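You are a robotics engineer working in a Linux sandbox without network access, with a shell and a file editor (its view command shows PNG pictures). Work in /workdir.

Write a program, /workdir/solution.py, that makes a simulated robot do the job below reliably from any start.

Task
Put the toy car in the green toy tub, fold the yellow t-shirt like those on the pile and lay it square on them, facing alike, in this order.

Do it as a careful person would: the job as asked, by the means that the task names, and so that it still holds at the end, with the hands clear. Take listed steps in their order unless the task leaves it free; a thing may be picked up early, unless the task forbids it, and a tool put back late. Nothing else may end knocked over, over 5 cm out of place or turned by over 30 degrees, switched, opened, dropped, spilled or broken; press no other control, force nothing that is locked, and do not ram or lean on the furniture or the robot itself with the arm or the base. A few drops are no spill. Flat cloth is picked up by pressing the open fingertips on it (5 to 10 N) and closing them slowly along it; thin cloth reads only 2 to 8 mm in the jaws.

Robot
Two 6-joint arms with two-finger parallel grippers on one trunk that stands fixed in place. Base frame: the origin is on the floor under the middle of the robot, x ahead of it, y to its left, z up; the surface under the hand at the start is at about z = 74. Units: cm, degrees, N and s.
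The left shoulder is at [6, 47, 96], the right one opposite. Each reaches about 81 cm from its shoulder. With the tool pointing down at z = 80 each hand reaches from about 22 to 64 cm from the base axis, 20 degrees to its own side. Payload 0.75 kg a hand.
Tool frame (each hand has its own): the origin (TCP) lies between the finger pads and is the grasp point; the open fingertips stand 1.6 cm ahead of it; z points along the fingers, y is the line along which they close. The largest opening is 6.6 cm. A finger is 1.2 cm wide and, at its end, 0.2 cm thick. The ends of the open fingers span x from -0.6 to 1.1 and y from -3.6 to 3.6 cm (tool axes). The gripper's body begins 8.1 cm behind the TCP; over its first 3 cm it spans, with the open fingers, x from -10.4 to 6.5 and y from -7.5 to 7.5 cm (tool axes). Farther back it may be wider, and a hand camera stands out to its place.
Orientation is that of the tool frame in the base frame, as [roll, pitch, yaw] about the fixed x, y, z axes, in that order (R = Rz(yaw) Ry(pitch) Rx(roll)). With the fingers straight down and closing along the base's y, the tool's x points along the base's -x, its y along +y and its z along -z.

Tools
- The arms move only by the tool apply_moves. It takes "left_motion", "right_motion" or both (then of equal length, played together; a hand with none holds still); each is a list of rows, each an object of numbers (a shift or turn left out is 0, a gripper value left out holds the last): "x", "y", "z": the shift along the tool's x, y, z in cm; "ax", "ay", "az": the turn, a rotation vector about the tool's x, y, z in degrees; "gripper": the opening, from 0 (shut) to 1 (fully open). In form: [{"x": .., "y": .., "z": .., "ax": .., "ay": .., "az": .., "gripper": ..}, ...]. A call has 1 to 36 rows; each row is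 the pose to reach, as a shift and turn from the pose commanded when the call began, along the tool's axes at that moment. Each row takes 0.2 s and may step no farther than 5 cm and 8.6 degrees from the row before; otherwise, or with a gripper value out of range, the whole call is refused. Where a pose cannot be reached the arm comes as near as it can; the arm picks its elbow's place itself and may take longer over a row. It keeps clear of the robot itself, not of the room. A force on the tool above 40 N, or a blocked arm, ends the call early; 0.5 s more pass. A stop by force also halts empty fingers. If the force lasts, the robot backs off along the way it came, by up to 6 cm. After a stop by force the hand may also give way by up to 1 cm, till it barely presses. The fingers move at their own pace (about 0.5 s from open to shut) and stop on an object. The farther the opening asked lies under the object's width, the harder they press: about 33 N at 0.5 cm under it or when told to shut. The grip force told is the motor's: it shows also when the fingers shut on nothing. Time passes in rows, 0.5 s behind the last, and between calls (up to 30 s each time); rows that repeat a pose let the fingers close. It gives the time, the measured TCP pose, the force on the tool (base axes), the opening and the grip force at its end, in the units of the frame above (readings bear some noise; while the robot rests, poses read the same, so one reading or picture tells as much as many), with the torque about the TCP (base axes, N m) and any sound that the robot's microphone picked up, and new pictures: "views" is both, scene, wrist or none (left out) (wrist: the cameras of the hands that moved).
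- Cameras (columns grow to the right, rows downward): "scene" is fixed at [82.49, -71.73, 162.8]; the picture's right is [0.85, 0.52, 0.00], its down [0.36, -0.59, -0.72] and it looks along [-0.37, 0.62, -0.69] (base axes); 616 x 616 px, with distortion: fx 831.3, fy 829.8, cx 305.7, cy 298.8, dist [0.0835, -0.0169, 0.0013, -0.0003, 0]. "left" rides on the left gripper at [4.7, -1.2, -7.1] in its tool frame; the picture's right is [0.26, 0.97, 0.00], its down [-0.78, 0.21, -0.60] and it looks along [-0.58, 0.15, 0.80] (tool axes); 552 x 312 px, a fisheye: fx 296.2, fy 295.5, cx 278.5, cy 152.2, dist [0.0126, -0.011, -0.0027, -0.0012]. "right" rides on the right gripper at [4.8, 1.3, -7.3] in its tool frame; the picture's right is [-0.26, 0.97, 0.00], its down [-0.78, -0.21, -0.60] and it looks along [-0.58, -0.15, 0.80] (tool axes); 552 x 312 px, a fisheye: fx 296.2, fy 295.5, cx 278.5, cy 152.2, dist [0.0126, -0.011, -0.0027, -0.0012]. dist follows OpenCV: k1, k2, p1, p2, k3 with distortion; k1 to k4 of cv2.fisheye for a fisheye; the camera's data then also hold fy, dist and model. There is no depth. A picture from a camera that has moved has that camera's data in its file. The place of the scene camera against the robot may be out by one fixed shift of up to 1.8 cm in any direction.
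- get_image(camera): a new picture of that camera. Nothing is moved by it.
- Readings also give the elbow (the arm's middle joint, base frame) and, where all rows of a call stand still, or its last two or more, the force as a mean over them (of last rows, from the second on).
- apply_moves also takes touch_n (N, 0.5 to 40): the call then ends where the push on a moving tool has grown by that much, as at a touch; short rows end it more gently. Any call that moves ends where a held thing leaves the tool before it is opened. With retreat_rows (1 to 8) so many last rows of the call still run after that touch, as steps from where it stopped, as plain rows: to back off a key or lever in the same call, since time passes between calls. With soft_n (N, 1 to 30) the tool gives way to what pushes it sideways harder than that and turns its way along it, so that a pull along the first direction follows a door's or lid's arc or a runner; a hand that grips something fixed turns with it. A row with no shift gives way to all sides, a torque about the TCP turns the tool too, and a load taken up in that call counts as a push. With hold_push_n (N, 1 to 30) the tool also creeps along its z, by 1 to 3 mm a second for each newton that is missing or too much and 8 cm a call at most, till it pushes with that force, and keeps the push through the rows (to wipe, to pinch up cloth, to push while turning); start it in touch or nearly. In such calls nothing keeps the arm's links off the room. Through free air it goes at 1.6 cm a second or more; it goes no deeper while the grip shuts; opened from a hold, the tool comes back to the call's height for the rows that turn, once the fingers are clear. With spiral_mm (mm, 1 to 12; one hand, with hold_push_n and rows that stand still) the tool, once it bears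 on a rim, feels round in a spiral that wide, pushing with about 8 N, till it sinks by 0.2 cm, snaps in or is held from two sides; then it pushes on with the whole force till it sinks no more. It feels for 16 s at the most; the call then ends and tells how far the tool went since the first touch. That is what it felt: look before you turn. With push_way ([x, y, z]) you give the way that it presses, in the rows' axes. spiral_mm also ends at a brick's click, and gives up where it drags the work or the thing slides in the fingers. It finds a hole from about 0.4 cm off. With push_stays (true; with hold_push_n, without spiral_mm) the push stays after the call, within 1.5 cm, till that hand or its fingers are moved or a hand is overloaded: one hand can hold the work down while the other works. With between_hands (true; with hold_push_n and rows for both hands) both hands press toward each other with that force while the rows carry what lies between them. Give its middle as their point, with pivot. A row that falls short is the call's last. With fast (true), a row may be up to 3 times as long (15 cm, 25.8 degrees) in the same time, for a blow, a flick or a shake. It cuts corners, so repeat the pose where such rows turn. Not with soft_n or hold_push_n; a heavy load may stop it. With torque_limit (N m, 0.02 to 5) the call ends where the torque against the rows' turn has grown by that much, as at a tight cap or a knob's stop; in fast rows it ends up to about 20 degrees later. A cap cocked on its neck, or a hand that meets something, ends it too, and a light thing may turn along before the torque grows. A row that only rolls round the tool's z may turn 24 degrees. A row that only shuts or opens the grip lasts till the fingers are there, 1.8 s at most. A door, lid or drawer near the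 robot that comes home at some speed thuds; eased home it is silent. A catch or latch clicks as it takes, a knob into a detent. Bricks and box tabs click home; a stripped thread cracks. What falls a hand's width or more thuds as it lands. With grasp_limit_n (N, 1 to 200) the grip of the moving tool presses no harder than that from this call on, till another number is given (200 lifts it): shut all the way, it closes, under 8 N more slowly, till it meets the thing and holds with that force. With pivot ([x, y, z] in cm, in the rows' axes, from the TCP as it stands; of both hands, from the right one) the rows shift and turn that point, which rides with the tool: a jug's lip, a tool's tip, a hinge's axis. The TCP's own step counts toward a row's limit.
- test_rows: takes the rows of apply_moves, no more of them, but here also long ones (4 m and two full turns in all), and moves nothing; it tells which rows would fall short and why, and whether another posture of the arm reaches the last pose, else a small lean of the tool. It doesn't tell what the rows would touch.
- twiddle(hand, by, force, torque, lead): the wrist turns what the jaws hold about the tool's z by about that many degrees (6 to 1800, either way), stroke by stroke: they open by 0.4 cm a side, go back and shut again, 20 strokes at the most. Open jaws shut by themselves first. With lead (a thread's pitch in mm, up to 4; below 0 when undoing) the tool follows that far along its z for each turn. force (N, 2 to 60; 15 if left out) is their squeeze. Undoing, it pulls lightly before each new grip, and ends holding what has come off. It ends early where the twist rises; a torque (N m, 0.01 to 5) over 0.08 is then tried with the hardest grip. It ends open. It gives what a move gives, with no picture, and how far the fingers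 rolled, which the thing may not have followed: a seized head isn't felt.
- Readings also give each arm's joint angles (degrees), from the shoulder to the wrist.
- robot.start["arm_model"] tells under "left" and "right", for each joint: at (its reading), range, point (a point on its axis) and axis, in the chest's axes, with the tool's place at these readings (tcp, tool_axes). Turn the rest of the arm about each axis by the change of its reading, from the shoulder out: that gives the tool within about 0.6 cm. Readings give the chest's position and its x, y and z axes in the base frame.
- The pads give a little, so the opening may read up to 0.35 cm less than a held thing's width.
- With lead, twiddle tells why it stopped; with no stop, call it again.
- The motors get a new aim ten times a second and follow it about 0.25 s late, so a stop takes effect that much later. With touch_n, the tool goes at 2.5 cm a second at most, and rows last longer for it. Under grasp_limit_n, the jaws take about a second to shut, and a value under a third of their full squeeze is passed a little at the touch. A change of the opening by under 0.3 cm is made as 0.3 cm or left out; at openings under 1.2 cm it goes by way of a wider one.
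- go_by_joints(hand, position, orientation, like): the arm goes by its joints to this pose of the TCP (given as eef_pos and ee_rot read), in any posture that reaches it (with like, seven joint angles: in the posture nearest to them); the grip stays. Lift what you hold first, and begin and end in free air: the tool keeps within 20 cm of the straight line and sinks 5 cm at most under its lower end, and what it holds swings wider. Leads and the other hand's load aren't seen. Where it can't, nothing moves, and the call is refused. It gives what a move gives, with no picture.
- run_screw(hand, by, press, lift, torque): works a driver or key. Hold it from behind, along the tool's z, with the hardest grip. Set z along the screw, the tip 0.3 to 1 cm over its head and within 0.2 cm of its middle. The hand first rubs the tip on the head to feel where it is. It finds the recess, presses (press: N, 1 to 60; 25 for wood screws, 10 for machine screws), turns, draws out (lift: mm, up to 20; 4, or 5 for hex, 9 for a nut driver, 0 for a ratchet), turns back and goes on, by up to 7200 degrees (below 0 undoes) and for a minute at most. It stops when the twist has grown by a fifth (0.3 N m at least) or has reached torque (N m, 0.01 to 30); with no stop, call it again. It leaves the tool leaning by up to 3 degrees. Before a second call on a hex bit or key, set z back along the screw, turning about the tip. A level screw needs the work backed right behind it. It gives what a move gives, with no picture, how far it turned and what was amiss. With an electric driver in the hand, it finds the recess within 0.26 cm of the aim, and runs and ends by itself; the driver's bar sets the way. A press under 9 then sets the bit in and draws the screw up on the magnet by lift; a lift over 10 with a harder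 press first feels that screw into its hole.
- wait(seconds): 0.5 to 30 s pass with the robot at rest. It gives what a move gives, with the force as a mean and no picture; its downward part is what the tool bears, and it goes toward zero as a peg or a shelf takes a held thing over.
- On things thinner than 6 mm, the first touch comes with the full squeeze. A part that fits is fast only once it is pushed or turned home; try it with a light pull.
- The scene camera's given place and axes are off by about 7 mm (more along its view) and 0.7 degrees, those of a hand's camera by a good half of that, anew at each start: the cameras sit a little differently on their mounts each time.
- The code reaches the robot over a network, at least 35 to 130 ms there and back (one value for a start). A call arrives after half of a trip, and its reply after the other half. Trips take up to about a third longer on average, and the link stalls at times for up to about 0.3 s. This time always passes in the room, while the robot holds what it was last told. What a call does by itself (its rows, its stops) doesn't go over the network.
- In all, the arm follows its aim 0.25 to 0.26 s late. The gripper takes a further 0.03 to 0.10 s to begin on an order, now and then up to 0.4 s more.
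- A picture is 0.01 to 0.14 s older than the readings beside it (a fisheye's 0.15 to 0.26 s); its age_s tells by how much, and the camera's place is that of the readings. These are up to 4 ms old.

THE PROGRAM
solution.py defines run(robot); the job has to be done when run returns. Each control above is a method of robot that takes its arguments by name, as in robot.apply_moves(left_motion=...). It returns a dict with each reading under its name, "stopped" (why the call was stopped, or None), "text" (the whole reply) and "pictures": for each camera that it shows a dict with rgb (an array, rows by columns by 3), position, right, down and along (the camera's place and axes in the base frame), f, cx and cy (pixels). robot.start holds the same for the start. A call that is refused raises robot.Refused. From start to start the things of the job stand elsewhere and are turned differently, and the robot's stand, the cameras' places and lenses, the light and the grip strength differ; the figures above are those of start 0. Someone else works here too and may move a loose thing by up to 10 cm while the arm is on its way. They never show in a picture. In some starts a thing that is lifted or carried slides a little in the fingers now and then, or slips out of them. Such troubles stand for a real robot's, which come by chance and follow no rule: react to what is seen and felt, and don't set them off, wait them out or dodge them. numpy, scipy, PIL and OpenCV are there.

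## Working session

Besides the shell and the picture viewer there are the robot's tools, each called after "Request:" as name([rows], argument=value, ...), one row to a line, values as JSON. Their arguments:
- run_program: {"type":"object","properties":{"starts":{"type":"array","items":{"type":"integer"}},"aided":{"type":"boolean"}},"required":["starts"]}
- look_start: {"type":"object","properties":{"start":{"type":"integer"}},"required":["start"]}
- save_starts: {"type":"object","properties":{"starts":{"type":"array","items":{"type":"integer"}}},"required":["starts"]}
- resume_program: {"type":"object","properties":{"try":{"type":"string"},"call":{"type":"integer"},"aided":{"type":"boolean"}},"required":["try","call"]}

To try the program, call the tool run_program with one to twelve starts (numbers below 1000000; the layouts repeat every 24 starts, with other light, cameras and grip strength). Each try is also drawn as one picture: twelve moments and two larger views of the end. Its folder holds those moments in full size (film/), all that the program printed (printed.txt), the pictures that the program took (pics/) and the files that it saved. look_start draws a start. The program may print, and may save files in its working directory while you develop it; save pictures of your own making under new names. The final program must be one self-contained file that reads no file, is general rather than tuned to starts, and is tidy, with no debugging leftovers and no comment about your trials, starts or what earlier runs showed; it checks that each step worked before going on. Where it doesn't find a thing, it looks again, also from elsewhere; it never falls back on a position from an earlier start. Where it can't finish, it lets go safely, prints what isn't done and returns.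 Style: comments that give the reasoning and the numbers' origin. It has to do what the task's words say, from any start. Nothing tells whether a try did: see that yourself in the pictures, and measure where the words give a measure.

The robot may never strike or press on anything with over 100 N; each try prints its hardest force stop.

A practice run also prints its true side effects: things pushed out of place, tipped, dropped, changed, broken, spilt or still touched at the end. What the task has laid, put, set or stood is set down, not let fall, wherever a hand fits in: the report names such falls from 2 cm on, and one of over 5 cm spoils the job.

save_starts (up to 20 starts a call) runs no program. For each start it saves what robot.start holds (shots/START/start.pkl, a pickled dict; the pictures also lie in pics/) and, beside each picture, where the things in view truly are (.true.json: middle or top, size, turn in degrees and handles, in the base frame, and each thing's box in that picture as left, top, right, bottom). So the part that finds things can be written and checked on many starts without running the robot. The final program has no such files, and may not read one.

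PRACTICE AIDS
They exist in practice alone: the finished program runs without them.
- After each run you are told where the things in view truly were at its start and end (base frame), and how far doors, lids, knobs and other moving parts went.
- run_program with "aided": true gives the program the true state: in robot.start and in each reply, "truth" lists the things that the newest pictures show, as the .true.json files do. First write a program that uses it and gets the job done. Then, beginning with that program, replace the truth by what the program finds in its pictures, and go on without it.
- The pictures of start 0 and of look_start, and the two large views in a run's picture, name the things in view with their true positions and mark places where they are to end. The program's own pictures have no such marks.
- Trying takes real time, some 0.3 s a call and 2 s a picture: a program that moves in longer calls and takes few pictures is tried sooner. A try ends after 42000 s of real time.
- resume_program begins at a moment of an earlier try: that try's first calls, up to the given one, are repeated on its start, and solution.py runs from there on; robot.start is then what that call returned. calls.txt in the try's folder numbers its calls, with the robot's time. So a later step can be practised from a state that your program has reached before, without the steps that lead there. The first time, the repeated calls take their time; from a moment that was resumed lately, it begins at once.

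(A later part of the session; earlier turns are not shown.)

Request:
run_program(starts=[288,289,290,291,292,293,294,295,296,297,298,299])

```text
start 288: the program ran to its end; ended at 288 s after 153 calls; force stops 0; side effects: none; picture: runs/072_start288/film.png
truly, at the start (base frame, cm): toy car middle [36.4, 4.7, 76.2], turned 9.0 degrees; toy tub top [56.8, 14.3, 74.4], turned -116.0 degrees; yellow t-shirt middle [53.1, -23.9, 74.2], its own corners (two of the hem, then the upper outer ends) [[32.2, -43.3, 74.2], [28.1, -10.2, 74.2], [61.4, 2.5, 74.3], [67.6, -47.6, 74.3]], the middle of its top edge [73.2, -21.5, 74.2], 100% lying open; green toy tub middle [56.8, 14.3, 76.2], turned -116.0 degrees
truly, at the end (base frame, cm): toy car middle [56.7, 14.7, 76.6], turned 76.0 degrees; toy tub top [56.8, 14.3, 74.4], turned -117.0 degrees; yellow t-shirt middle [47.5, -66.3, 79.6], its own corners (two of the hem, then the upper outer ends) [[58.2, -67.4, 78.5], [52.1, -70.3, 79.7], [53.1, -62.3, 80.2], [51.3, -71.7, 80.4]], the middle of its top edge [58.0, -70.0, 78.3], 27% lying open; folded blue t-shirt middle [47.9, -66.8, 77.1], turned -109.0 degrees; folded red t-shirt middle [48.8, -66.6, 75.0], turned -111.0 degrees; green toy tub middle [56.8, 14.3, 76.2], turned -117.0 degrees
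The shirt is folded to 21.7 x 18.8 cm and lies within 1.8 cm of the pile's edges.

start 289: the program ran to its end; ended at 306 s after 166 calls; force stops 0; side effects: none; picture: runs/072_start289/film.png
truly, at the start (base frame, cm): toy car middle [44.7, 14.8, 76.2], turned -85.0 degrees; toy tub top [65.0, 18.6, 74.4], turned -72.0 degrees; yellow t-shirt middle [57.1, -18.2, 74.2], its own corners (two of the hem, then the upper outer ends) [[36.2, -37.6, 74.2], [32.1, -4.5, 74.2], [65.4, 8.2, 74.3], [71.6, -41.9, 74.3]], the middle of its top edge [77.2, -15.8, 74.2], 100% lying open; green toy tub middle [65.0, 18.6, 76.2], turned -72.0 degrees
truly, at the end (base frame, cm): toy car middle [64.0, 18.2, 76.6], turned -70.0 degrees; toy tub top [64.6, 18.6, 74.4], turned -70.0 degrees; yellow t-shirt middle [51.3, -60.2, 79.5], its own corners (two of the hem, then the upper outer ends) [[61.7, -56.8, 78.4], [56.0, -62.4, 79.3], [54.5, -53.3, 79.7], [57.8, -61.1, 79.3]], the middle of its top edge [62.8, -58.4, 78.3], 27% lying open; folded blue t-shirt middle [52.0, -59.9, 77.1], turned -82.0 degrees; folded red t-shirt middle [53.2, -58.8, 75.0], turned -84.0 degrees; green toy tub middle [64.6, 18.6, 76.2], turned -70.0 degrees
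The shirt is folded to 22.6 x 18.5 cm and lies within 0.8 cm of the pile's edges.

start 290: the program ran to its end; ended at 313 s after 167 calls; force stops 0; side effects: none; picture: runs/072_start290/film.png
truly, at the start (base frame, cm): toy car middle [34.1, 5.4, 76.2], turned 75.0 degrees; toy tub top [47.3, 14.6, 74.4], turned -100.0 degrees; yellow t-shirt middle [49.2, -24.7, 74.2], its own corners (two of the hem, then the upper outer ends) [[28.9, -44.7, 74.2], [23.8, -11.8, 74.2], [56.7, 2.0, 74.3], [64.5, -47.8, 74.3]], the middle of its top edge [69.2, -21.5, 74.2], 100% lying open; green toy tub middle [47.3, 14.6, 76.2], turned -100.0 degrees
truly, at the end (base frame, cm): toy car middle [47.5, 14.3, 76.6], turned 81.0 degrees; toy tub top [47.3, 14.6, 74.4], turned -100.0 degrees; yellow t-shirt middle [36.6, -67.9, 79.5], its own corners (two of the hem, then the upper outer ends) [[45.9, -69.8, 78.7], [45.4, -70.8, 79.1], [41.7, -64.8, 79.2], [40.4, -73.2, 80.5]], the middle of its top edge [47.3, -69.0, 78.3], 25% lying open; green toy tub middle [47.3, 14.6, 76.2], turned -100.0 degrees; folded blue t-shirt middle [37.1, -67.7, 77.1], turned -96.0 degrees; folded red t-shirt middle [38.1, -68.0, 75.0], turned -99.0 degrees
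The shirt is folded to 21.8 x 18.2 cm and lies within 1.4 cm of the pile's edges.

start 291: the program ran to its end; ended at 288 s after 154 calls; force stops 0; side effects: none; picture: runs/072_start291/film.png
truly, at the start (base frame, cm): toy car middle [22.9, -3.1, 76.2], turned -28.0 degrees; toy tub top [43.2, 8.4, 74.4], turned -88.0 degrees; yellow t-shirt middle [48.1, -23.9, 74.2], its own corners (two of the hem, then the upper outer ends) [[27.2, -43.3, 74.2], [23.1, -10.2, 74.2], [56.4, 2.5, 74.3], [62.6, -47.6, 74.3]], the middle of its top edge [68.2, -21.5, 74.2], 100% lying open; green toy tub middle [43.2, 8.4, 76.2], turned -88.0 degrees
truly, at the end (base frame, cm): toy car middle [42.8, 8.7, 76.6], turned -89.0 degrees; toy tub top [43.2, 8.4, 74.4], turned -88.0 degrees; yellow t-shirt middle [44.6, -67.1, 79.5], its own corners (two of the hem, then the upper outer ends) [[53.4, -64.9, 78.8], [52.7, -65.7, 79.3], [47.8, -60.9, 79.4], [51.0, -69.1, 80.0]], the middle of its top edge [54.9, -63.2, 78.3], 26% lying open; folded blue t-shirt middle [44.7, -66.3, 77.1], turned -72.0 degrees; folded red t-shirt middle [45.7, -65.2, 75.0], turned -75.0 degrees; green toy tub middle [43.2, 8.4, 76.2], turned -88.0 degrees
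The shirt is folded to 22.4 x 18.4 cm and lies within 1.0 cm of the pile's edges.

start 292: the program ran to its end; ended at 313 s after 160 calls; force stops 0; side effects: none; picture: runs/072_start292/film.png
truly, at the start (base frame, cm): toy car middle [31.1, 11.8, 76.2], turned 154.0 degrees; toy tub top [48.1, 13.2, 74.4], turned -100.0 degrees; yellow t-shirt middle [53.1, -18.9, 74.2], its own corners (two of the hem, then the upper outer ends) [[32.2, -38.3, 74.2], [28.1, -5.2, 74.2], [61.4, 7.5, 74.3], [67.6, -42.6, 74.3]], the middle of its top edge [73.2, -16.5, 74.2], 100% lying open; green toy tub middle [48.1, 13.2, 76.2], turned -100.0 degrees
truly, at the end (base frame, cm): toy car middle [48.3, 13.5, 76.6], turned 81.0 degrees; toy tub top [48.1, 13.2, 74.4], turned -100.0 degrees; yellow t-shirt middle [49.2, -58.8, 79.5], its own corners (two of the hem, then the upper outer ends) [[58.1, -58.8, 79.3], [57.0, -61.0, 79.2], [54.1, -53.7, 79.9], [55.3, -61.7, 79.7]], the middle of its top edge [60.8, -59.6, 78.3], 27% lying open; folded blue t-shirt middle [50.0, -58.9, 77.1], turned -96.0 degrees; folded red t-shirt middle [51.0, -59.2, 75.0], turned -99.0 degrees; green toy tub middle [48.1, 13.2, 76.2], turned -100.0 degrees
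The shirt is folded to 22.7 x 18.6 cm and lies within 1.0 cm of the pile's edges.

start 293: the program ran to its end; ended at 338 s after 172 calls; force stops 0; side effects: none; picture: runs/072_start293/film.png
truly, at the start (base frame, cm): toy car middle [46.3, 12.7, 76.2], turned -65.0 degrees; toy tub top [64.2, 23.8, 74.4], turned -94.0 degrees; yellow t-shirt middle [58.1, -18.9, 74.2], its own corners (two of the hem, then the upper outer ends) [[37.2, -38.3, 74.2], [33.1, -5.2, 74.2], [66.4, 7.6, 74.3], [72.6, -42.5, 74.3]], the middle of its top edge [78.2, -16.4, 74.2], 100% lying open; fan capacitor middle [40.4, 80.6, 74.9], turned -84.0 degrees; orange tape roll middle [51.0, 81.0, 74.9], turned 90.0 degrees; brown mailer right inner wall middle [42.0, 92.1, 74.1], turned to 0.0 degrees (shut 90.0, open 0.0); brown mailer right wall top middle [42.0, 96.0, 74.1], turned to 0.0 degrees (shut 90.0, open 0.0); brown mailer right outer wall middle [42.0, 100.0, 74.1], turned to -0.0 degrees (shut 90.0, open 0.0); brown mailer right front ear middle [33.1, 101.6, 74.1], turned to -0.0 degrees (shut 90.0, open 0.0)
truly, at the end (base frame, cm): toy car middle [63.8, 24.2, 76.6], turned -79.0 degrees; toy tub top [63.7, 23.9, 74.4], turned -91.0 degrees; yellow t-shirt middle [50.0, -64.0, 79.6], its own corners (two of the hem, then the upper outer ends) [[58.7, -60.8, 78.4], [59.2, -65.7, 78.8], [52.4, -56.6, 79.0], [56.8, -64.4, 80.1]], the middle of its top edge [60.1, -60.1, 78.3], 26% lying open; folded blue t-shirt middle [50.6, -63.3, 77.1], turned -72.0 degrees; folded red t-shirt middle [51.5, -62.2, 75.0], turned -75.0 degrees; green toy tub middle [63.7, 23.9, 76.2], turned -91.0 degrees
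truly, parts that move: brown mailer right inner wall turns from 90 (shut) to 0 (open) degrees: 0 at the start, 0 to 0 on the way, 0 at the end; brown mailer right wall top turns from 90 (shut) to 0 (open) degrees: 0 at the start, 0 to 0 on the way, 0 at the end; brown mailer right outer wall turns from 90 (shut) to 0 (open) degrees: -0 at the start, -0 to -0 on the way, -0 at the end; brown mailer right front ear turns from 90 (shut) to 0 (open) degrees: -0 at the start, -0 to -0 on the way, -0 at the end
The shirt is folded to 21.9 x 19.0 cm and lies within 1.6 cm of the pile's edges.

start 294: the program ran to its end; ended at 295 s after 158 calls; force stops 0; side effects: none; picture: runs/072_start294/film.png
truly, at the start (base frame, cm): toy car middle [37.2, 13.2, 76.2], turned 60.0 degrees; toy tub top [49.0, -1.8, 74.4], turned -93.0 degrees; yellow t-shirt middle [58.8, -28.1, 74.2], its own corners (two of the hem, then the upper outer ends) [[37.8, -47.4, 74.2], [33.8, -14.4, 74.2], [67.2, -1.7, 74.3], [73.2, -51.8, 74.3]], the middle of its top edge [78.9, -25.7, 74.2], 100% lying open; green toy tub middle [49.0, -1.8, 76.2], turned -93.0 degrees
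truly, at the end (base frame, cm): toy car middle [48.8, -1.6, 76.6], turned 87.0 degrees; toy tub top [49.0, -1.8, 74.4], turned -93.0 degrees; yellow t-shirt middle [51.1, -72.9, 79.5], its own corners (two of the hem, then the upper outer ends) [[59.3, -70.5, 79.1], [59.2, -75.1, 79.1], [55.5, -68.9, 79.4], [55.4, -74.6, 79.5]], the middle of its top edge [62.5, -72.6, 78.3], 27% lying open
The shirt is folded to 21.9 x 20.0 cm and lies within 2.2 cm of the pile's edges.

start 295: the program ran to its end; ended at 360 s after 198 calls; force stops 0; side effects: none; picture: runs/072_start295/film.png
truly, at the start (base frame, cm): toy car middle [36.6, 20.1, 76.2], turned 141.0 degrees; toy tub top [49.7, 20.3, 74.4], turned -97.0 degrees; yellow t-shirt middle [58.1, -18.9, 74.2], its own corners (two of the hem, then the upper outer ends) [[37.2, -38.3, 74.2], [33.1, -5.2, 74.2], [66.4, 7.6, 74.3], [72.6, -42.5, 74.3]], the middle of its top edge [78.2, -16.4, 74.2], 100% lying open; green toy tub middle [49.7, 20.3, 76.2], turned -97.0 degrees
truly, at the end (base frame, cm): toy car middle [49.7, 19.8, 76.6], turned -97.0 degrees; toy tub top [49.7, 20.3, 74.4], turned -97.0 degrees; yellow t-shirt middle [56.7, -56.6, 79.7], its own corners (two of the hem, then the upper outer ends) [[65.0, -56.1, 78.3], [63.9, -58.8, 78.3], [60.2, -51.1, 79.4], [62.4, -58.4, 80.1]], the middle of its top edge [67.5, -54.5, 78.4], 25% lying open; green toy tub middle [49.7, 20.3, 76.2], turned -97.0 degrees; folded blue t-shirt middle [58.3, -56.0, 77.1], turned -85.0 degrees; folded red t-shirt middle [59.5, -55.3, 75.0], turned -88.0 degrees
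The shirt is folded to 21.1 x 19.2 cm and lies within 1.3 cm of the pile's edges.

start 296: the program ran to its end; ended at 278 s after 154 calls; force stops 0; side effects: none; picture: runs/072_start296/film.png
truly, at the start (base frame, cm): toy car middle [29.4, 6.4, 76.2], turned -46.0 degrees; toy tub top [48.9, 13.0, 74.4], turned -103.0 degrees; yellow t-shirt middle [48.1, -23.9, 74.2], its own corners (two of the hem, then the upper outer ends) [[27.2, -43.3, 74.2], [23.1, -10.2, 74.2], [56.4, 2.5, 74.3], [62.6, -47.6, 74.3]], the middle of its top edge [68.2, -21.5, 74.2], 100% lying open; green toy tub middle [48.9, 13.0, 76.2], turned -103.0 degrees
truly, at the end (base frame, cm): toy car middle [48.9, 12.7, 76.6], turned 83.0 degrees; toy tub top [48.9, 13.0, 74.4], turned -103.0 degrees; yellow t-shirt middle [36.2, -62.6, 79.6], its own corners (two of the hem, then the upper outer ends) [[45.3, -59.8, 79.8], [44.7, -63.7, 79.4], [40.9, -56.3, 79.0], [41.3, -67.0, 80.3]], the middle of its top edge [46.9, -62.7, 78.8], 25% lying open; folded blue t-shirt middle [37.1, -62.3, 77.1], turned -90.0 degrees; folded red t-shirt middle [38.1, -62.0, 75.0], turned -92.0 degrees; green toy tub middle [48.9, 13.0, 76.2], turned -103.0 degrees
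The shirt is folded to 22.2 x 17.7 cm and lies within 0.7 cm of the pile's edges.

start 297: the program ran to its end; ended at 293 s after 160 calls; force stops 0; side effects: none; picture: runs/072_start297/film.png
truly, at the start (base frame, cm): toy car middle [38.5, 17.3, 76.2], turned -74.0 degrees; toy tub top [56.8, 15.8, 74.4], turned -86.0 degrees; yellow t-shirt middle [50.2, -24.7, 74.2], its own corners (two of the hem, then the upper outer ends) [[29.1, -43.9, 74.2], [25.3, -10.8, 74.2], [58.8, 1.6, 74.3], [64.4, -48.5, 74.3]], the middle of its top edge [70.4, -22.5, 74.2], 100% lying open; green toy tub middle [56.8, 15.8, 76.2], turned -86.0 degrees; folded blue t-shirt middle [43.1, -59.9, 77.1], turned -103.0 degrees; folded red t-shirt middle [44.0, -60.0, 75.0], turned -105.0 degrees
truly, at the end (base frame, cm): toy car middle [56.5, 15.6, 76.6], turned -86.0 degrees; toy tub top [56.8, 15.8, 74.4], turned -86.0 degrees; yellow t-shirt middle [42.9, -60.1, 79.6], its own corners (two of the hem, then the upper outer ends) [[51.7, -60.3, 79.1], [49.4, -64.8, 78.8], [48.5, -55.5, 79.7], [47.8, -65.1, 80.5]], the middle of its top edge [52.6, -62.2, 78.3], 26% lying open; folded blue t-shirt middle [43.1, -59.9, 77.1], turned -103.0 degrees; folded red t-shirt middle [44.0, -60.0, 75.0], turned -105.0 degrees; green toy tub middle [56.8, 15.8, 76.2], turned -86.0 degrees
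The shirt is folded to 22.0 x 18.2 cm and lies within 1.1 cm of the pile's edges.

start 298: the program ran to its end; ended at 293 s after 155 calls; force stops 0; side effects: none; picture: runs/072_start298/film.png
truly, at the start (base frame, cm): toy car middle [38.5, 15.1, 76.2], turned -146.0 degrees; toy tub top [54.1, 12.3, 74.4], turned -96.0 degrees; yellow t-shirt middle [59.9, -24.9, 74.2], its own corners (two of the hem, then the upper outer ends) [[38.7, -44.0, 74.2], [35.1, -10.9, 74.2], [68.6, 1.4, 74.3], [74.1, -48.7, 74.3]], the middle of its top edge [80.1, -22.7, 74.2], 100% lying open; green toy tub middle [54.1, 12.3, 76.2], turned -96.0 degrees
truly, at the end (base frame, cm): toy car middle [53.6, 12.5, 76.6], turned -96.0 degrees; toy tub top [54.1, 12.3, 74.4], turned -96.0 degrees; yellow t-shirt middle [45.2, -67.9, 79.6], its own corners (two of the hem, then the upper outer ends) [[55.6, -68.2, 78.5], [53.0, -73.3, 78.5], [49.8, -64.3, 79.6], [50.5, -71.5, 80.1]], the middle of its top edge [56.3, -68.0, 78.5], 25% lying open; folded blue t-shirt middle [46.8, -67.0, 77.1], turned -95.0 degrees; folded red t-shirt middle [47.7, -67.2, 75.0], turned -98.0 degrees; green toy tub middle [54.1, 12.3, 76.2], turned -96.0 degrees
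The shirt is folded to 22.4 x 18.6 cm and lies within 2.2 cm of the pile's edges.

start 299: the program ran to its end; ended at 348 s after 188 calls; force stops 0; side effects: none; picture: runs/072_start299/film.png
truly, at the start (base frame, cm): toy car middle [41.1, -6.3, 76.2], turned 83.0 degrees; toy tub top [55.3, 9.4, 74.4], turned -56.0 degrees; yellow t-shirt middle [47.3, -30.1, 74.2], its own corners (two of the hem, then the upper outer ends) [[26.1, -49.1, 74.2], [22.5, -16.0, 74.2], [56.1, -3.8, 74.3], [61.4, -54.0, 74.3]], the middle of its top edge [67.5, -28.0, 74.2], 100% lying open; green toy tub middle [55.3, 9.4, 76.2], turned -56.0 degrees
truly, at the end (base frame, cm): toy car middle [55.3, 9.4, 76.6], turned 125.0 degrees; toy tub top [55.3, 9.4, 74.4], turned -56.0 degrees; yellow t-shirt middle [48.4, -73.2, 79.6], its own corners (two of the hem, then the upper outer ends) [[55.9, -70.1, 79.7], [57.1, -72.1, 78.5], [51.6, -67.1, 79.7], [54.4, -74.4, 80.6]], the middle of its top edge [58.3, -68.1, 78.4], 27% lying open; green toy tub middle [55.3, 9.4, 76.2], turned -56.0 degrees
The shirt is folded to 21.6 x 19.6 cm and lies within 1.3 cm of the pile's edges.
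```

```bash
cd /workdir; for d in runs/072_*; do cp -r $d/pics keep/$(basename $d); done; python3 dev/meas.py 072; cat dev/meas.py | tail -20
```

```text
288 box 21.7 x 18.8 turn -4.5 mid [1.  0.5] a -10.6 11.7 left [9.4 9.3 9.3 9.4 9.4] right [7.8 8.3 8.4 9.2 9.2] looks 4
289 box 22.6 x 18.5 turn 0.5 mid [ 0.3 -0.3] a -11.0 11.7 left [8.6 8.6 8.7 8.9 9. ] right [8.8 8.8 9.2 9.4 9.3] looks 5
290 box 21.8 x 18.2 turn -5.0 mid [ 0.6 -0. ] a -11.0 11.9 left [8.5 8.5 8.4 8.3 8.3] right [7.6 8.5 9.  9.5 9.3] looks 4
291 box 22.4 x 18.4 turn -0.5 mid [ 0.5 -0.6] a -10.8 11.8 left [7.9 8.  8.1 8.2 8.5] right [9.2 9.4 9.7 9.8 9.9] looks 4
292 box 22.7 x 18.6 turn 0.0 mid [ 0.5 -0.3] a -10.8 12.0 left [8.9 8.9 8.8 8.8 9. ] right [8.6 9.1 9.2 9.6 9.6] looks 4
293 box 21.9 x 19.0 turn -1.5 mid [ 0.1 -0.7] a -11.0 11.3 left [7.9 8.  8.3 8.4 8.5] right [ 8.7  9.5 10.1 10.2  9.6] looks 4
294 box 21.9 x 20.0 turn -2.5 mid [ 0.6 -0.6] a -10.7 11.7 left [7.7 8.9 9.  9.1 9. ] right [ 8.8  9.5 10.  10.6 10.9] looks 6
295 box 21.1 x 19.2 turn 1.0 mid [ 0.  -0.4] a -10.7 10.6 left [7.2 7.9 8.4 9.1 9.3] right [ 8.8  9.1  9.5 10.   8.3] looks 4
296 box 22.2 x 17.6 turn 0.0 mid [ 0.3 -0.6] a -10.9 11.5 left [8.1 8.1 8.2 8.2 8.1] right [8.4 8.8 9.  9.4 9.3] looks 4
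297 box 22.0 x 18.2 turn 1.0 mid [ 0.4 -0.7] a -10.5 11.6 left [8.2 8.2 8.3 8.5 8.5] right [9.  8.9 9.1 9.7 9.5] looks 4
298 box 22.4 x 18.6 turn 2.5 mid [ 0.1 -1.4] a -11.0 11.1 left [7.5 7.6 7.8 nan 8.3] right [ 9.1 10.2 10.7 10.   9.2] looks 4
299 box 21.6 x 19.6 turn -1.5 mid [ 0.7 -0.1] a -10.3 11.6 left [9.6 9.5 9.4 9.4 9.5] right [ 7.5  8.7  9.4 10.   9.3] looks 8
    RV=[view(r,f) for f in sorted(glob.glob(d+'/*_right.png'))]; LV=[view(l,f) for f in sorted(glob.glob(d+'/*_left.png'))[:3]]
    vs=[sc.view({'pictures':{'scene':load(d+'/000_scene.png')}}),LV[0],RV[0]]
    sh=S.whole_table(vs,'yellow',S.CLOTH,1.).best_match(S.SHIRT); sh,mis=S.calibrate(vs+RV[1:5]+LV[1:],S.SHIRT,sh,S.CLOTH)
    k=max(i for i,v in enumerate(RV) if v.masks['blue'][100:220,200:360].mean()>.3 and S.PILE.spots([v],r,9)); pv=RV[k]
    fr=S.PILE.spots([pv],r,9)[0]; fr=fr.moved(0,0,0 if abs(fr.yaw)<90 else 180); be=S.seen_edge([pv],'blue',S.PILE.height)
    return r,RV,k,sh,S.register(S.FOLDED,be,fr,3.)[0],be
if __name__=='__main__':
    run=sys.argv[1]; T=[]
    for d in sorted(glob.glob(f'/workdir/keep/{run}_start*')):
        s=d.split('start')[1]
        r,RV,k,sh,pile,be=replay(d); e=S.seen_edge([RV[-1]],'yellow',79.2); P=pile.local(e[0]); P=P[np.abs(P).max(1)<18]
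        fr,L,W=S.enclosing(e[0],pile.yaw); st=np.arange(-8,9,4.)
        print(s,'box %.1f x %.1f turn %.1f'%(L,W,S.wrap(fr.yaw-pile.yaw)),'mid',pile.local(fr.origin).round(1),'a',P[:,0].min().round(1),P[:,0].max().round(1),'left',S.side_profile(e,pile,1,st).round(1),'right',S.side_profile(e,pile,-1,st).round(1),'looks',len(RV)-k-1)
        if sys.argv[2:] and s not in sys.argv[2:]: continue
        im,px=top(RV[-1],pile,79.2); B=pile.local(be[0]); B=B[np.abs(B).max(1)<14]
        for p in px(B[::6]): cv2.circle(im,tuple(map(int,p)),1,(255,255,0),-1)
        for b in range(-14,15): x=px(np.array([[0,b]]))[0,0]; cv2.line(im,(int(x),im.shape[0]-(12 if b%5==0 else 6)),(int(x),im.shape[0]),(255,255,255))
        cv2.putText(im,s,(3,20),0,.7,(255,255,255),2); T.append(im)
    while len(T)%4: T.append(T[0]*0)
    cv2.imwrite('/workdir/dev/s.jpg',np.vstack([np.hstack(T[i:i+4]) for i in range(0,len(T),4)]),[1,92])
```

View /workdir/dev/s.jpg

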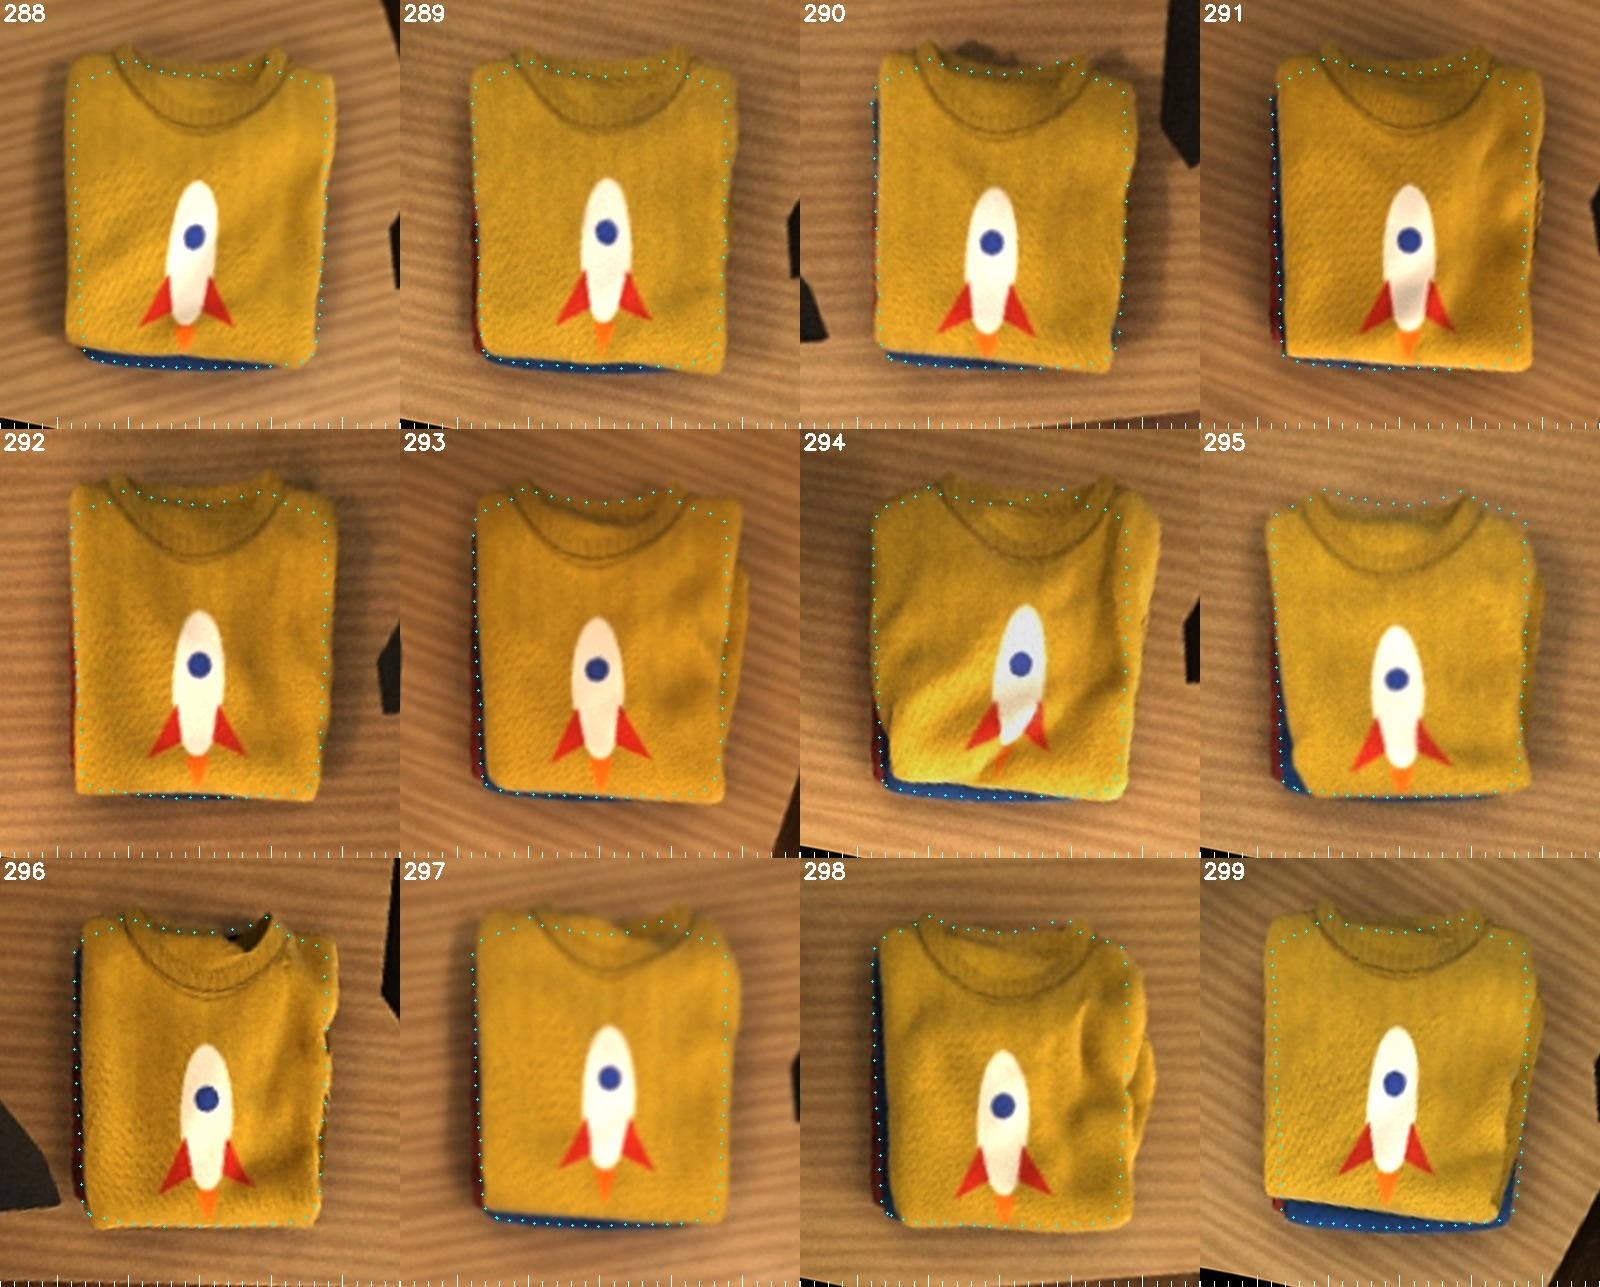

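```bash
cd /workdir; cmp solution.py dev/final_072.py && echo same; ls runs | tail -3
```

```text
same
072_start297
072_start298
072_start299
```

Request:
run_program(starts=[300,301,302,303,304,305,306,307,308,309,310,311])

```text
start 300: the program ran to its end; ended at 334 s after 177 calls; force stops 0; side effects: none; picture: runs/073_start300/film.png
truly, at the start (base frame, cm): toy car middle [36.8, 17.9, 76.2], turned -102.0 degrees; toy tub top [49.9, 28.8, 74.4], turned -71.0 degrees; yellow t-shirt middle [48.1, -13.9, 74.2], its own corners (two of the hem, then the upper outer ends) [[27.2, -33.3, 74.2], [23.1, -0.2, 74.2], [56.4, 12.5, 74.3], [62.6, -37.6, 74.3]], the middle of its top edge [68.2, -11.5, 74.2], 100% lying open; green toy tub middle [49.9, 28.8, 76.2], turned -71.0 degrees
truly, at the end (base frame, cm): toy car middle [50.4, 28.4, 76.6], turned -70.0 degrees; toy tub top [49.9, 28.8, 74.4], turned -71.0 degrees; yellow t-shirt middle [39.5, -51.1, 79.5], its own corners (two of the hem, then the upper outer ends) [[48.6, -53.2, 79.3], [46.8, -56.7, 78.8], [45.9, -48.3, 79.5], [45.1, -54.5, 79.8]], the middle of its top edge [49.5, -55.5, 78.3], 26% lying open; folded blue t-shirt middle [40.0, -51.6, 77.1], turned -111.0 degrees; folded red t-shirt middle [40.9, -51.2, 75.0], turned -114.0 degrees; green toy tub middle [49.9, 28.8, 76.2], turned -71.0 degrees
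The shirt is folded to 21.9 x 18.6 cm and lies within 1.4 cm of the pile's edges.

start 301: the program ran to its end; ended at 288 s after 154 calls; force stops 0; side effects: none; picture: runs/073_start301/film.png
truly, at the start (base frame, cm): toy car middle [36.4, 13.4, 76.2], turned 7.0 degrees; toy tub top [49.7, 11.8, 74.4], turned -99.0 degrees; yellow t-shirt middle [48.1, -23.9, 74.2], its own corners (two of the hem, then the upper outer ends) [[27.2, -43.3, 74.2], [23.1, -10.2, 74.2], [56.4, 2.5, 74.3], [62.6, -47.5, 74.3]], the middle of its top edge [68.2, -21.4, 74.2], 100% lying open; green toy tub middle [49.7, 11.8, 76.2], turned -99.0 degrees
truly, at the end (base frame, cm): toy car middle [49.7, 11.5, 76.6], turned 81.0 degrees; toy tub top [49.7, 11.8, 74.4], turned -99.0 degrees; yellow t-shirt middle [41.3, -64.6, 79.5], its own corners (two of the hem, then the upper outer ends) [[49.9, -60.5, 79.5], [49.1, -64.5, 78.5], [44.8, -58.6, 79.1], [47.0, -67.5, 80.5]], the middle of its top edge [51.6, -61.3, 78.3], 27% lying open; folded blue t-shirt middle [41.8, -63.9, 77.1], turned -75.0 degrees; folded red t-shirt middle [42.8, -62.7, 75.0], turned -78.0 degrees; green toy tub middle [49.7, 11.8, 76.2], turned -99.0 degrees
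The shirt is folded to 22.0 x 18.5 cm and lies within 1.3 cm of the pile's edges.

start 302: the program ran to its end; ended at 307 s after 155 calls; force stops 0; side effects: none; picture: runs/073_start302/film.png
truly, at the start (base frame, cm): toy car middle [33.0, 9.9, 76.2], turned 150.0 degrees; toy tub top [46.3, 10.5, 74.4], turned -102.0 degrees; yellow t-shirt middle [58.0, -24.0, 74.2], its own corners (two of the hem, then the upper outer ends) [[36.9, -43.2, 74.2], [33.1, -10.2, 74.2], [66.5, 2.4, 74.3], [72.3, -47.8, 74.3]], the middle of its top edge [78.2, -21.7, 74.2], 100% lying open; green toy tub middle [46.3, 10.5, 76.2], turned -102.0 degrees
truly, at the end (base frame, cm): toy car middle [45.7, 10.0, 76.6], turned 78.0 degrees; toy tub top [46.3, 10.5, 74.4], turned -102.0 degrees; yellow t-shirt middle [49.8, -62.1, 79.5], its own corners (two of the hem, then the upper outer ends) [[59.2, -58.4, 78.8], [58.2, -63.3, 78.7], [52.2, -55.1, 79.4], [56.5, -63.0, 80.0]], the middle of its top edge [60.9, -58.4, 78.3], 27% lying open; folded blue t-shirt middle [50.6, -61.8, 77.1], turned -78.0 degrees; green toy tub middle [46.3, 10.5, 76.2], turned -102.0 degrees; folded red t-shirt middle [51.7, -60.6, 75.0], turned -80.0 degrees
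The shirt is folded to 23.0 x 18.3 cm and lies within 1.0 cm of the pile's edges.

start 303: the program ran to its end; ended at 293 s after 155 calls; force stops 0; side effects: none; picture: runs/073_start303/film.png
truly, at the start (base frame, cm): toy car middle [33.0, 16.2, 76.2], turned 123.0 degrees; toy tub top [46.3, 15.7, 74.4], turned -114.0 degrees; yellow t-shirt middle [53.1, -18.9, 74.2], its own corners (two of the hem, then the upper outer ends) [[32.2, -38.3, 74.2], [28.1, -5.2, 74.2], [61.4, 7.5, 74.3], [67.6, -42.6, 74.3]], the middle of its top edge [73.2, -16.5, 74.2], 100% lying open; green toy tub middle [46.3, 15.7, 76.2], turned -114.0 degrees
truly, at the end (base frame, cm): toy car middle [45.9, 15.2, 76.6], turned -114.0 degrees; toy tub top [46.3, 15.7, 74.4], turned -114.0 degrees; yellow t-shirt middle [42.4, -59.6, 79.6], its own corners (two of the hem, then the upper outer ends) [[49.7, -58.3, 79.7], [50.9, -61.1, 79.0], [46.7, -53.8, 79.6], [48.0, -62.7, 80.7]], the middle of its top edge [53.7, -59.8, 78.6], 26% lying open; folded blue t-shirt middle [43.3, -59.8, 77.1], turned -87.0 degrees; folded red t-shirt middle [44.4, -59.2, 75.0], turned -89.0 degrees; green toy tub middle [46.3, 15.7, 76.2], turned -114.0 degrees
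The shirt is folded to 22.4 x 18.9 cm and lies within 1.2 cm of the pile's edges.

start 304: the program ran to its end; ended at 287 s after 154 calls; force stops 0; side effects: none; picture: runs/073_start304/film.png
truly, at the start (base frame, cm): toy car middle [36.5, 7.2, 76.2], turned 20.0 degrees; toy tub top [56.4, 10.5, 74.4], turned -89.0 degrees; yellow t-shirt middle [48.1, -28.9, 74.2], its own corners (two of the hem, then the upper outer ends) [[27.2, -48.3, 74.2], [23.1, -15.2, 74.2], [56.4, -2.5, 74.3], [62.6, -52.5, 74.3]], the middle of its top edge [68.2, -26.4, 74.2], 100% lying open; green toy tub middle [56.4, 10.5, 76.2], turned -89.0 degrees
truly, at the end (base frame, cm): toy car middle [56.0, 10.2, 76.6], turned 90.0 degrees; toy tub top [56.4, 10.5, 74.4], turned -89.0 degrees; yellow t-shirt middle [40.7, -64.0, 79.5], its own corners (two of the hem, then the upper outer ends) [[49.9, -62.6, 79.3], [48.4, -65.5, 79.3], [45.3, -60.0, 79.2], [46.5, -67.3, 79.7]], the middle of its top edge [52.1, -64.8, 78.3], 26% lying open; folded blue t-shirt middle [41.4, -64.3, 77.1], turned -95.0 degrees; folded red t-shirt middle [42.4, -64.5, 75.0], turned -98.0 degrees; green toy tub middle [56.4, 10.5, 76.2], turned -89.0 degrees
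The shirt is folded to 22.7 x 18.6 cm and lies within 1.1 cm of the pile's edges.

start 305: the program ran to its end; ended at 342 s after 176 calls; force stops 0; side effects: none; picture: runs/073_start305/film.png
truly, at the start (base frame, cm): toy car middle [36.5, 15.7, 76.2], turned 119.0 degrees; toy tub top [49.0, 10.8, 74.4], turned -87.0 degrees; yellow t-shirt middle [55.7, -24.0, 74.2], its own corners (two of the hem, then the upper outer ends) [[36.0, -44.6, 74.2], [29.9, -11.9, 74.2], [62.3, 2.9, 74.3], [71.7, -46.7, 74.3]], the middle of its top edge [75.6, -20.2, 74.2], 100% lying open; green toy tub middle [49.0, 10.8, 76.2], turned -87.0 degrees
truly, at the end (base frame, cm): toy car middle [49.2, 11.1, 76.6], turned 93.0 degrees; toy tub top [49.0, 10.8, 74.4], turned -87.0 degrees; yellow t-shirt middle [52.5, -64.2, 79.6], its own corners (two of the hem, then the upper outer ends) [[61.2, -63.9, 78.9], [57.3, -67.5, 79.4], [57.5, -59.8, 79.6], [58.4, -66.1, 79.5]], the middle of its top edge [64.2, -63.0, 78.0], 27% lying open; green toy tub middle [49.0, 10.8, 76.2], turned -87.0 degrees; folded blue t-shirt middle [52.7, -63.4, 77.1], turned -83.0 degrees; folded red t-shirt middle [53.9, -62.5, 75.0], turned -86.0 degrees
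The shirt is folded to 21.6 x 19.7 cm and lies within 2.0 cm of the pile's edges.

start 306: the program ran to its end; ended at 290 s after 157 calls; force stops 0; side effects: none; picture: runs/073_start306/film.png
truly, at the start (base frame, cm): toy car middle [37.7, 12.3, 76.2], turned -46.0 degrees; toy tub top [61.2, 23.3, 74.4], turned -62.0 degrees; yellow t-shirt middle [53.1, -18.9, 74.2], its own corners (two of the hem, then the upper outer ends) [[32.2, -38.3, 74.2], [28.1, -5.2, 74.2], [61.4, 7.5, 74.3], [67.6, -42.6, 74.3]], the middle of its top edge [73.2, -16.5, 74.2], 100% lying open; green toy tub middle [61.2, 23.3, 76.2], turned -62.0 degrees
truly, at the end (base frame, cm): toy car middle [61.3, 22.2, 76.6], turned 117.0 degrees; toy tub top [61.2, 23.3, 74.4], turned -62.0 degrees; yellow t-shirt middle [42.1, -60.1, 79.5], its own corners (two of the hem, then the upper outer ends) [[51.1, -57.0, 78.8], [42.6, -59.4, 79.0], [45.9, -54.5, 79.5], [48.5, -62.0, 79.8]], the middle of its top edge [53.6, -57.3, 78.4], 27% lying open; folded blue t-shirt middle [42.4, -60.2, 77.1], turned -77.0 degrees; folded red t-shirt middle [43.4, -58.9, 75.0], turned -79.0 degrees; green toy tub middle [61.2, 23.3, 76.2], turned -62.0 degrees
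The shirt is folded to 22.1 x 19.0 cm and lies within 1.4 cm of the pile's edges.

start 307: the program ran to its end; ended at 276 s after 148 calls; force stops 0; side effects: none; picture: runs/073_start307/film.png
truly, at the start (base frame, cm): toy car middle [33.2, 13.9, 76.2], turned 155.0 degrees; toy tub top [56.4, 13.8, 74.4], turned -86.0 degrees; yellow t-shirt middle [54.5, -22.8, 74.2], its own corners (two of the hem, then the upper outer ends) [[33.4, -42.0, 74.2], [29.6, -8.9, 74.2], [63.1, 3.5, 74.3], [68.7, -46.6, 74.3]], the middle of its top edge [74.7, -20.6, 74.2], 100% lying open; green toy tub middle [56.4, 13.8, 76.2], turned -86.0 degrees; folded blue t-shirt middle [45.2, -66.8, 77.1], turned -104.0 degrees; folded red t-shirt middle [46.2, -66.8, 75.0], turned -106.0 degrees
truly, at the end (base frame, cm): toy car middle [56.0, 13.9, 76.6], turned 93.0 degrees; toy tub top [56.4, 13.8, 74.4], turned -86.0 degrees; yellow t-shirt middle [44.5, -66.4, 79.6], its own corners (two of the hem, then the upper outer ends) [[53.5, -68.4, 79.1], [49.2, -71.7, 78.3], [49.5, -61.6, 79.9], [51.6, -68.1, 79.8]], the middle of its top edge [54.6, -69.0, 78.7], 26% lying open; folded blue t-shirt middle [45.2, -66.8, 77.1], turned -104.0 degrees; folded red t-shirt middle [46.2, -66.8, 75.0], turned -106.0 degrees; green toy tub middle [56.4, 13.8, 76.2], turned -86.0 degrees
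The shirt is folded to 21.0 x 19.7 cm and lies within 2.0 cm of the pile's edges.

start 308: the program ran to its end; ended at 285 s after 159 calls; force stops 0; side effects: none; picture: runs/073_start308/film.png
truly, at the start (base frame, cm): toy car middle [41.7, 21.5, 76.2], turned -153.0 degrees; toy tub top [59.1, 24.5, 74.4], turned -94.0 degrees; yellow t-shirt middle [58.1, -18.9, 74.2], its own corners (two of the hem, then the upper outer ends) [[37.2, -38.3, 74.2], [33.1, -5.2, 74.2], [66.4, 7.6, 74.3], [72.6, -42.5, 74.3]], the middle of its top edge [78.2, -16.4, 74.2], 100% lying open; green toy tub middle [59.1, 24.5, 76.2], turned -94.0 degrees
truly, at the end (base frame, cm): toy car middle [58.7, 23.8, 76.6], turned -94.0 degrees; toy tub top [59.1, 24.5, 74.4], turned -94.0 degrees; yellow t-shirt middle [47.8, -55.3, 79.6], its own corners (two of the hem, then the upper outer ends) [[54.7, -56.4, 78.6], [56.3, -57.6, 78.4], [52.0, -50.1, 79.4], [52.4, -61.1, 80.7]], the middle of its top edge [58.7, -53.8, 78.4], 26% lying open; folded blue t-shirt middle [48.8, -54.5, 77.1], turned -88.0 degrees; folded red t-shirt middle [49.8, -54.1, 75.0], turned -91.0 degrees; green toy tub middle [59.1, 24.5, 76.2], turned -94.0 degrees
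The shirt is folded to 22.2 x 18.2 cm and lies within 0.7 cm of the pile's edges.

start 309: the program ran to its end; ended at 321 s after 169 calls; force stops 0; side effects: none; picture: runs/073_start309/film.png
truly, at the start (base frame, cm): toy car middle [33.4, 9.0, 76.2], turned 15.0 degrees; toy tub top [48.9, 27.4, 74.4], turned -120.0 degrees; yellow t-shirt middle [48.1, -13.9, 74.2], its own corners (two of the hem, then the upper outer ends) [[27.2, -33.3, 74.2], [23.1, -0.2, 74.2], [56.4, 12.5, 74.3], [62.6, -37.6, 74.3]], the middle of its top edge [68.2, -11.5, 74.2], 100% lying open; green toy tub middle [48.9, 27.4, 76.2], turned -120.0 degrees
truly, at the end (base frame, cm): toy car middle [48.7, 27.4, 76.6], turned 54.0 degrees; toy tub top [48.9, 27.4, 74.4], turned -120.0 degrees; yellow t-shirt middle [41.5, -55.5, 79.7], its own corners (two of the hem, then the upper outer ends) [[49.7, -47.4, 79.1], [44.7, -56.2, 79.2], [43.8, -47.5, 79.4], [49.1, -57.5, 80.5]], the middle of its top edge [50.6, -51.8, 78.3], 26% lying open; green toy tub middle [48.9, 27.4, 76.2], turned -120.0 degrees; folded blue t-shirt middle [42.4, -55.0, 77.1], turned -71.0 degrees; folded red t-shirt middle [43.3, -54.0, 75.0], turned -74.0 degrees
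The shirt is folded to 22.5 x 18.6 cm and lies within 0.8 cm of the pile's edges.

start 310: the program ran to its end; ended at 352 s after 190 calls; force stops 0; side effects: none; picture: runs/073_start310/film.png
truly, at the start (base frame, cm): toy car middle [35.0, 0.7, 76.2], turned -21.0 degrees; toy tub top [57.2, 11.8, 74.4], turned -91.0 degrees; yellow t-shirt middle [53.1, -23.9, 74.2], its own corners (two of the hem, then the upper outer ends) [[32.2, -43.3, 74.2], [28.1, -10.2, 74.2], [61.4, 2.6, 74.3], [67.6, -47.5, 74.3]], the middle of its top edge [73.2, -21.4, 74.2], 100% lying open; green toy tub middle [57.2, 11.8, 76.2], turned -91.0 degrees
truly, at the end (base frame, cm): toy car middle [56.8, 11.6, 76.6], turned 83.0 degrees; toy tub top [57.2, 11.8, 74.4], turned -91.0 degrees; yellow t-shirt middle [49.3, -69.0, 79.5], its own corners (two of the hem, then the upper outer ends) [[56.0, -63.8, 78.9], [57.3, -67.7, 79.1], [52.9, -63.8, 79.9], [54.2, -65.3, 80.2]], the middle of its top edge [60.7, -66.5, 78.3], 27% lying open; green toy tub middle [57.2, 11.8, 76.2], turned -91.0 degrees; folded blue t-shirt middle [50.0, -69.9, 77.1], turned -77.0 degrees
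The shirt is folded to 22.4 x 18.5 cm and lies within 1.5 cm of the pile's edges.

start 311: the program ran to its end; ended at 299 s after 155 calls; force stops 0; side effects: none; picture: runs/073_start311/film.png
truly, at the start (base frame, cm): toy car middle [34.0, 2.9, 76.2], turned 119.0 degrees; toy tub top [49.0, 14.5, 74.4], turned -65.0 degrees; yellow t-shirt middle [47.6, -24.0, 74.2], its own corners (two of the hem, then the upper outer ends) [[27.6, -44.3, 74.2], [22.0, -11.5, 74.2], [54.6, 2.8, 74.3], [63.2, -46.9, 74.3]], the middle of its top edge [67.6, -20.5, 74.2], 100% lying open; green toy tub middle [49.0, 14.5, 76.2], turned -65.0 degrees; folded blue t-shirt middle [42.2, -67.8, 77.1], turned -111.0 degrees; folded red t-shirt middle [43.1, -67.5, 75.0], turned -113.0 degrees
truly, at the end (base frame, cm): toy car middle [49.6, 14.1, 76.6], turned -64.0 degrees; toy tub top [49.0, 14.5, 74.4], turned -65.0 degrees; yellow t-shirt middle [41.5, -67.6, 79.6], its own corners (two of the hem, then the upper outer ends) [[50.4, -69.0, 78.4], [49.2, -72.7, 78.9], [47.8, -65.1, 79.8], [44.6, -72.9, 80.3]], the middle of its top edge [51.8, -71.3, 78.3], 26% lying open; green toy tub middle [49.0, 14.5, 76.2], turned -65.0 degrees; folded blue t-shirt middle [42.2, -67.8, 77.1], turned -111.0 degrees; folded red t-shirt middle [43.1, -67.5, 75.0], turned -113.0 degrees
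The shirt is folded to 22.0 x 18.5 cm and lies within 1.0 cm of the pile's edges.
```

```bash
cd /workdir; for d in runs/073_*; do cp -r $d/pics keep/$(basename $d); done; python3 dev/meas.py 073
```

```text
300 box 21.9 x 18.6 turn -4.5 mid [0.6 0. ] a -10.8 12.0 left [8.8 8.7 8.7 8.7 8.7] right [7.7 8.5 9.1 9.5 9.7] looks 5
301 box 22.0 x 18.5 turn -3.5 mid [ 0.3 -0.3] a -11.2 11.6 left [8.5 8.3 8.2 8.3 8.4] right [8.4 9.1 9.5 9.7 9.6] looks 4
302 box 23.0 x 18.3 turn 1.0 mid [0.2 0. ] a -11.2 11.9 left [7.8 8.1 8.7 9.1 9.2] right [8.5 8.9 9.  8.7 8.6] looks 4
303 box 22.4 x 18.9 turn -2.0 mid [ 0.5 -0.1] a -10.5 11.9 left [9.5 9.4 9.3 9.2 9.1] right [8.7 8.8 9.1 9.6 8.3] looks 4
304 box 22.7 x 18.6 turn -1.5 mid [0.4 0.1] a -11.1 11.8 left [9.2 9.2 9.1 9.  9.1] right [7.7 8.3 8.6 9.2 9.2] looks 4
305 box 21.6 x 19.7 turn -3.5 mid [ 1.3 -0.3] a -10.0 12.4 left [7.9 8.  8.3 8.7 9. ] right [ 9.   9.3  9.9 10.3 10.2] looks 7
306 box 22.1 x 19.0 turn -1.5 mid [ 1. -0.] a -10.2 12.0 left [9.5 9.4 9.2 9.3 9.3] right [7.4 8.7 8.9 9.5 9.7] looks 4
307 box 21.0 x 19.7 turn -4.0 mid [ 0.2 -0.4] a -10.5 11.3 left [9.2 9.1 9.2 9.1 8.9] right [ 8.7  9.3 10.2 10.2  8.7] looks 4
308 box 22.2 x 18.2 turn 1.0 mid [ 0.3 -0.2] a -10.7 11.5 left [7.5 7.9 8.3 8.6 8.9] right [8.9 9.  9.3 9.2 9.1] looks 4
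309 box 22.5 x 18.6 turn -1.5 mid [-0.2 -0.1] a -11.7 11.3 left [8.4 8.5 8.5 9.  9. ] right [8.9 9.2 9.  8.4 7.4] looks 5
310 box 22.4 x 18.5 turn 3.0 mid [ 0.7 -0.1] a -10.7 12.3 left [8.4 8.9 9.  9.2 9.4] right [9.  8.9 9.3 9.2 8.8] looks 7
311 box 22.0 x 18.5 turn 1.5 mid [ 0.7 -0.1] a -10.5 11.6 left [8.6 8.9 9.  9.2 9.2] right [8.8 8.6 9.  9.2 9. ] looks 4
```

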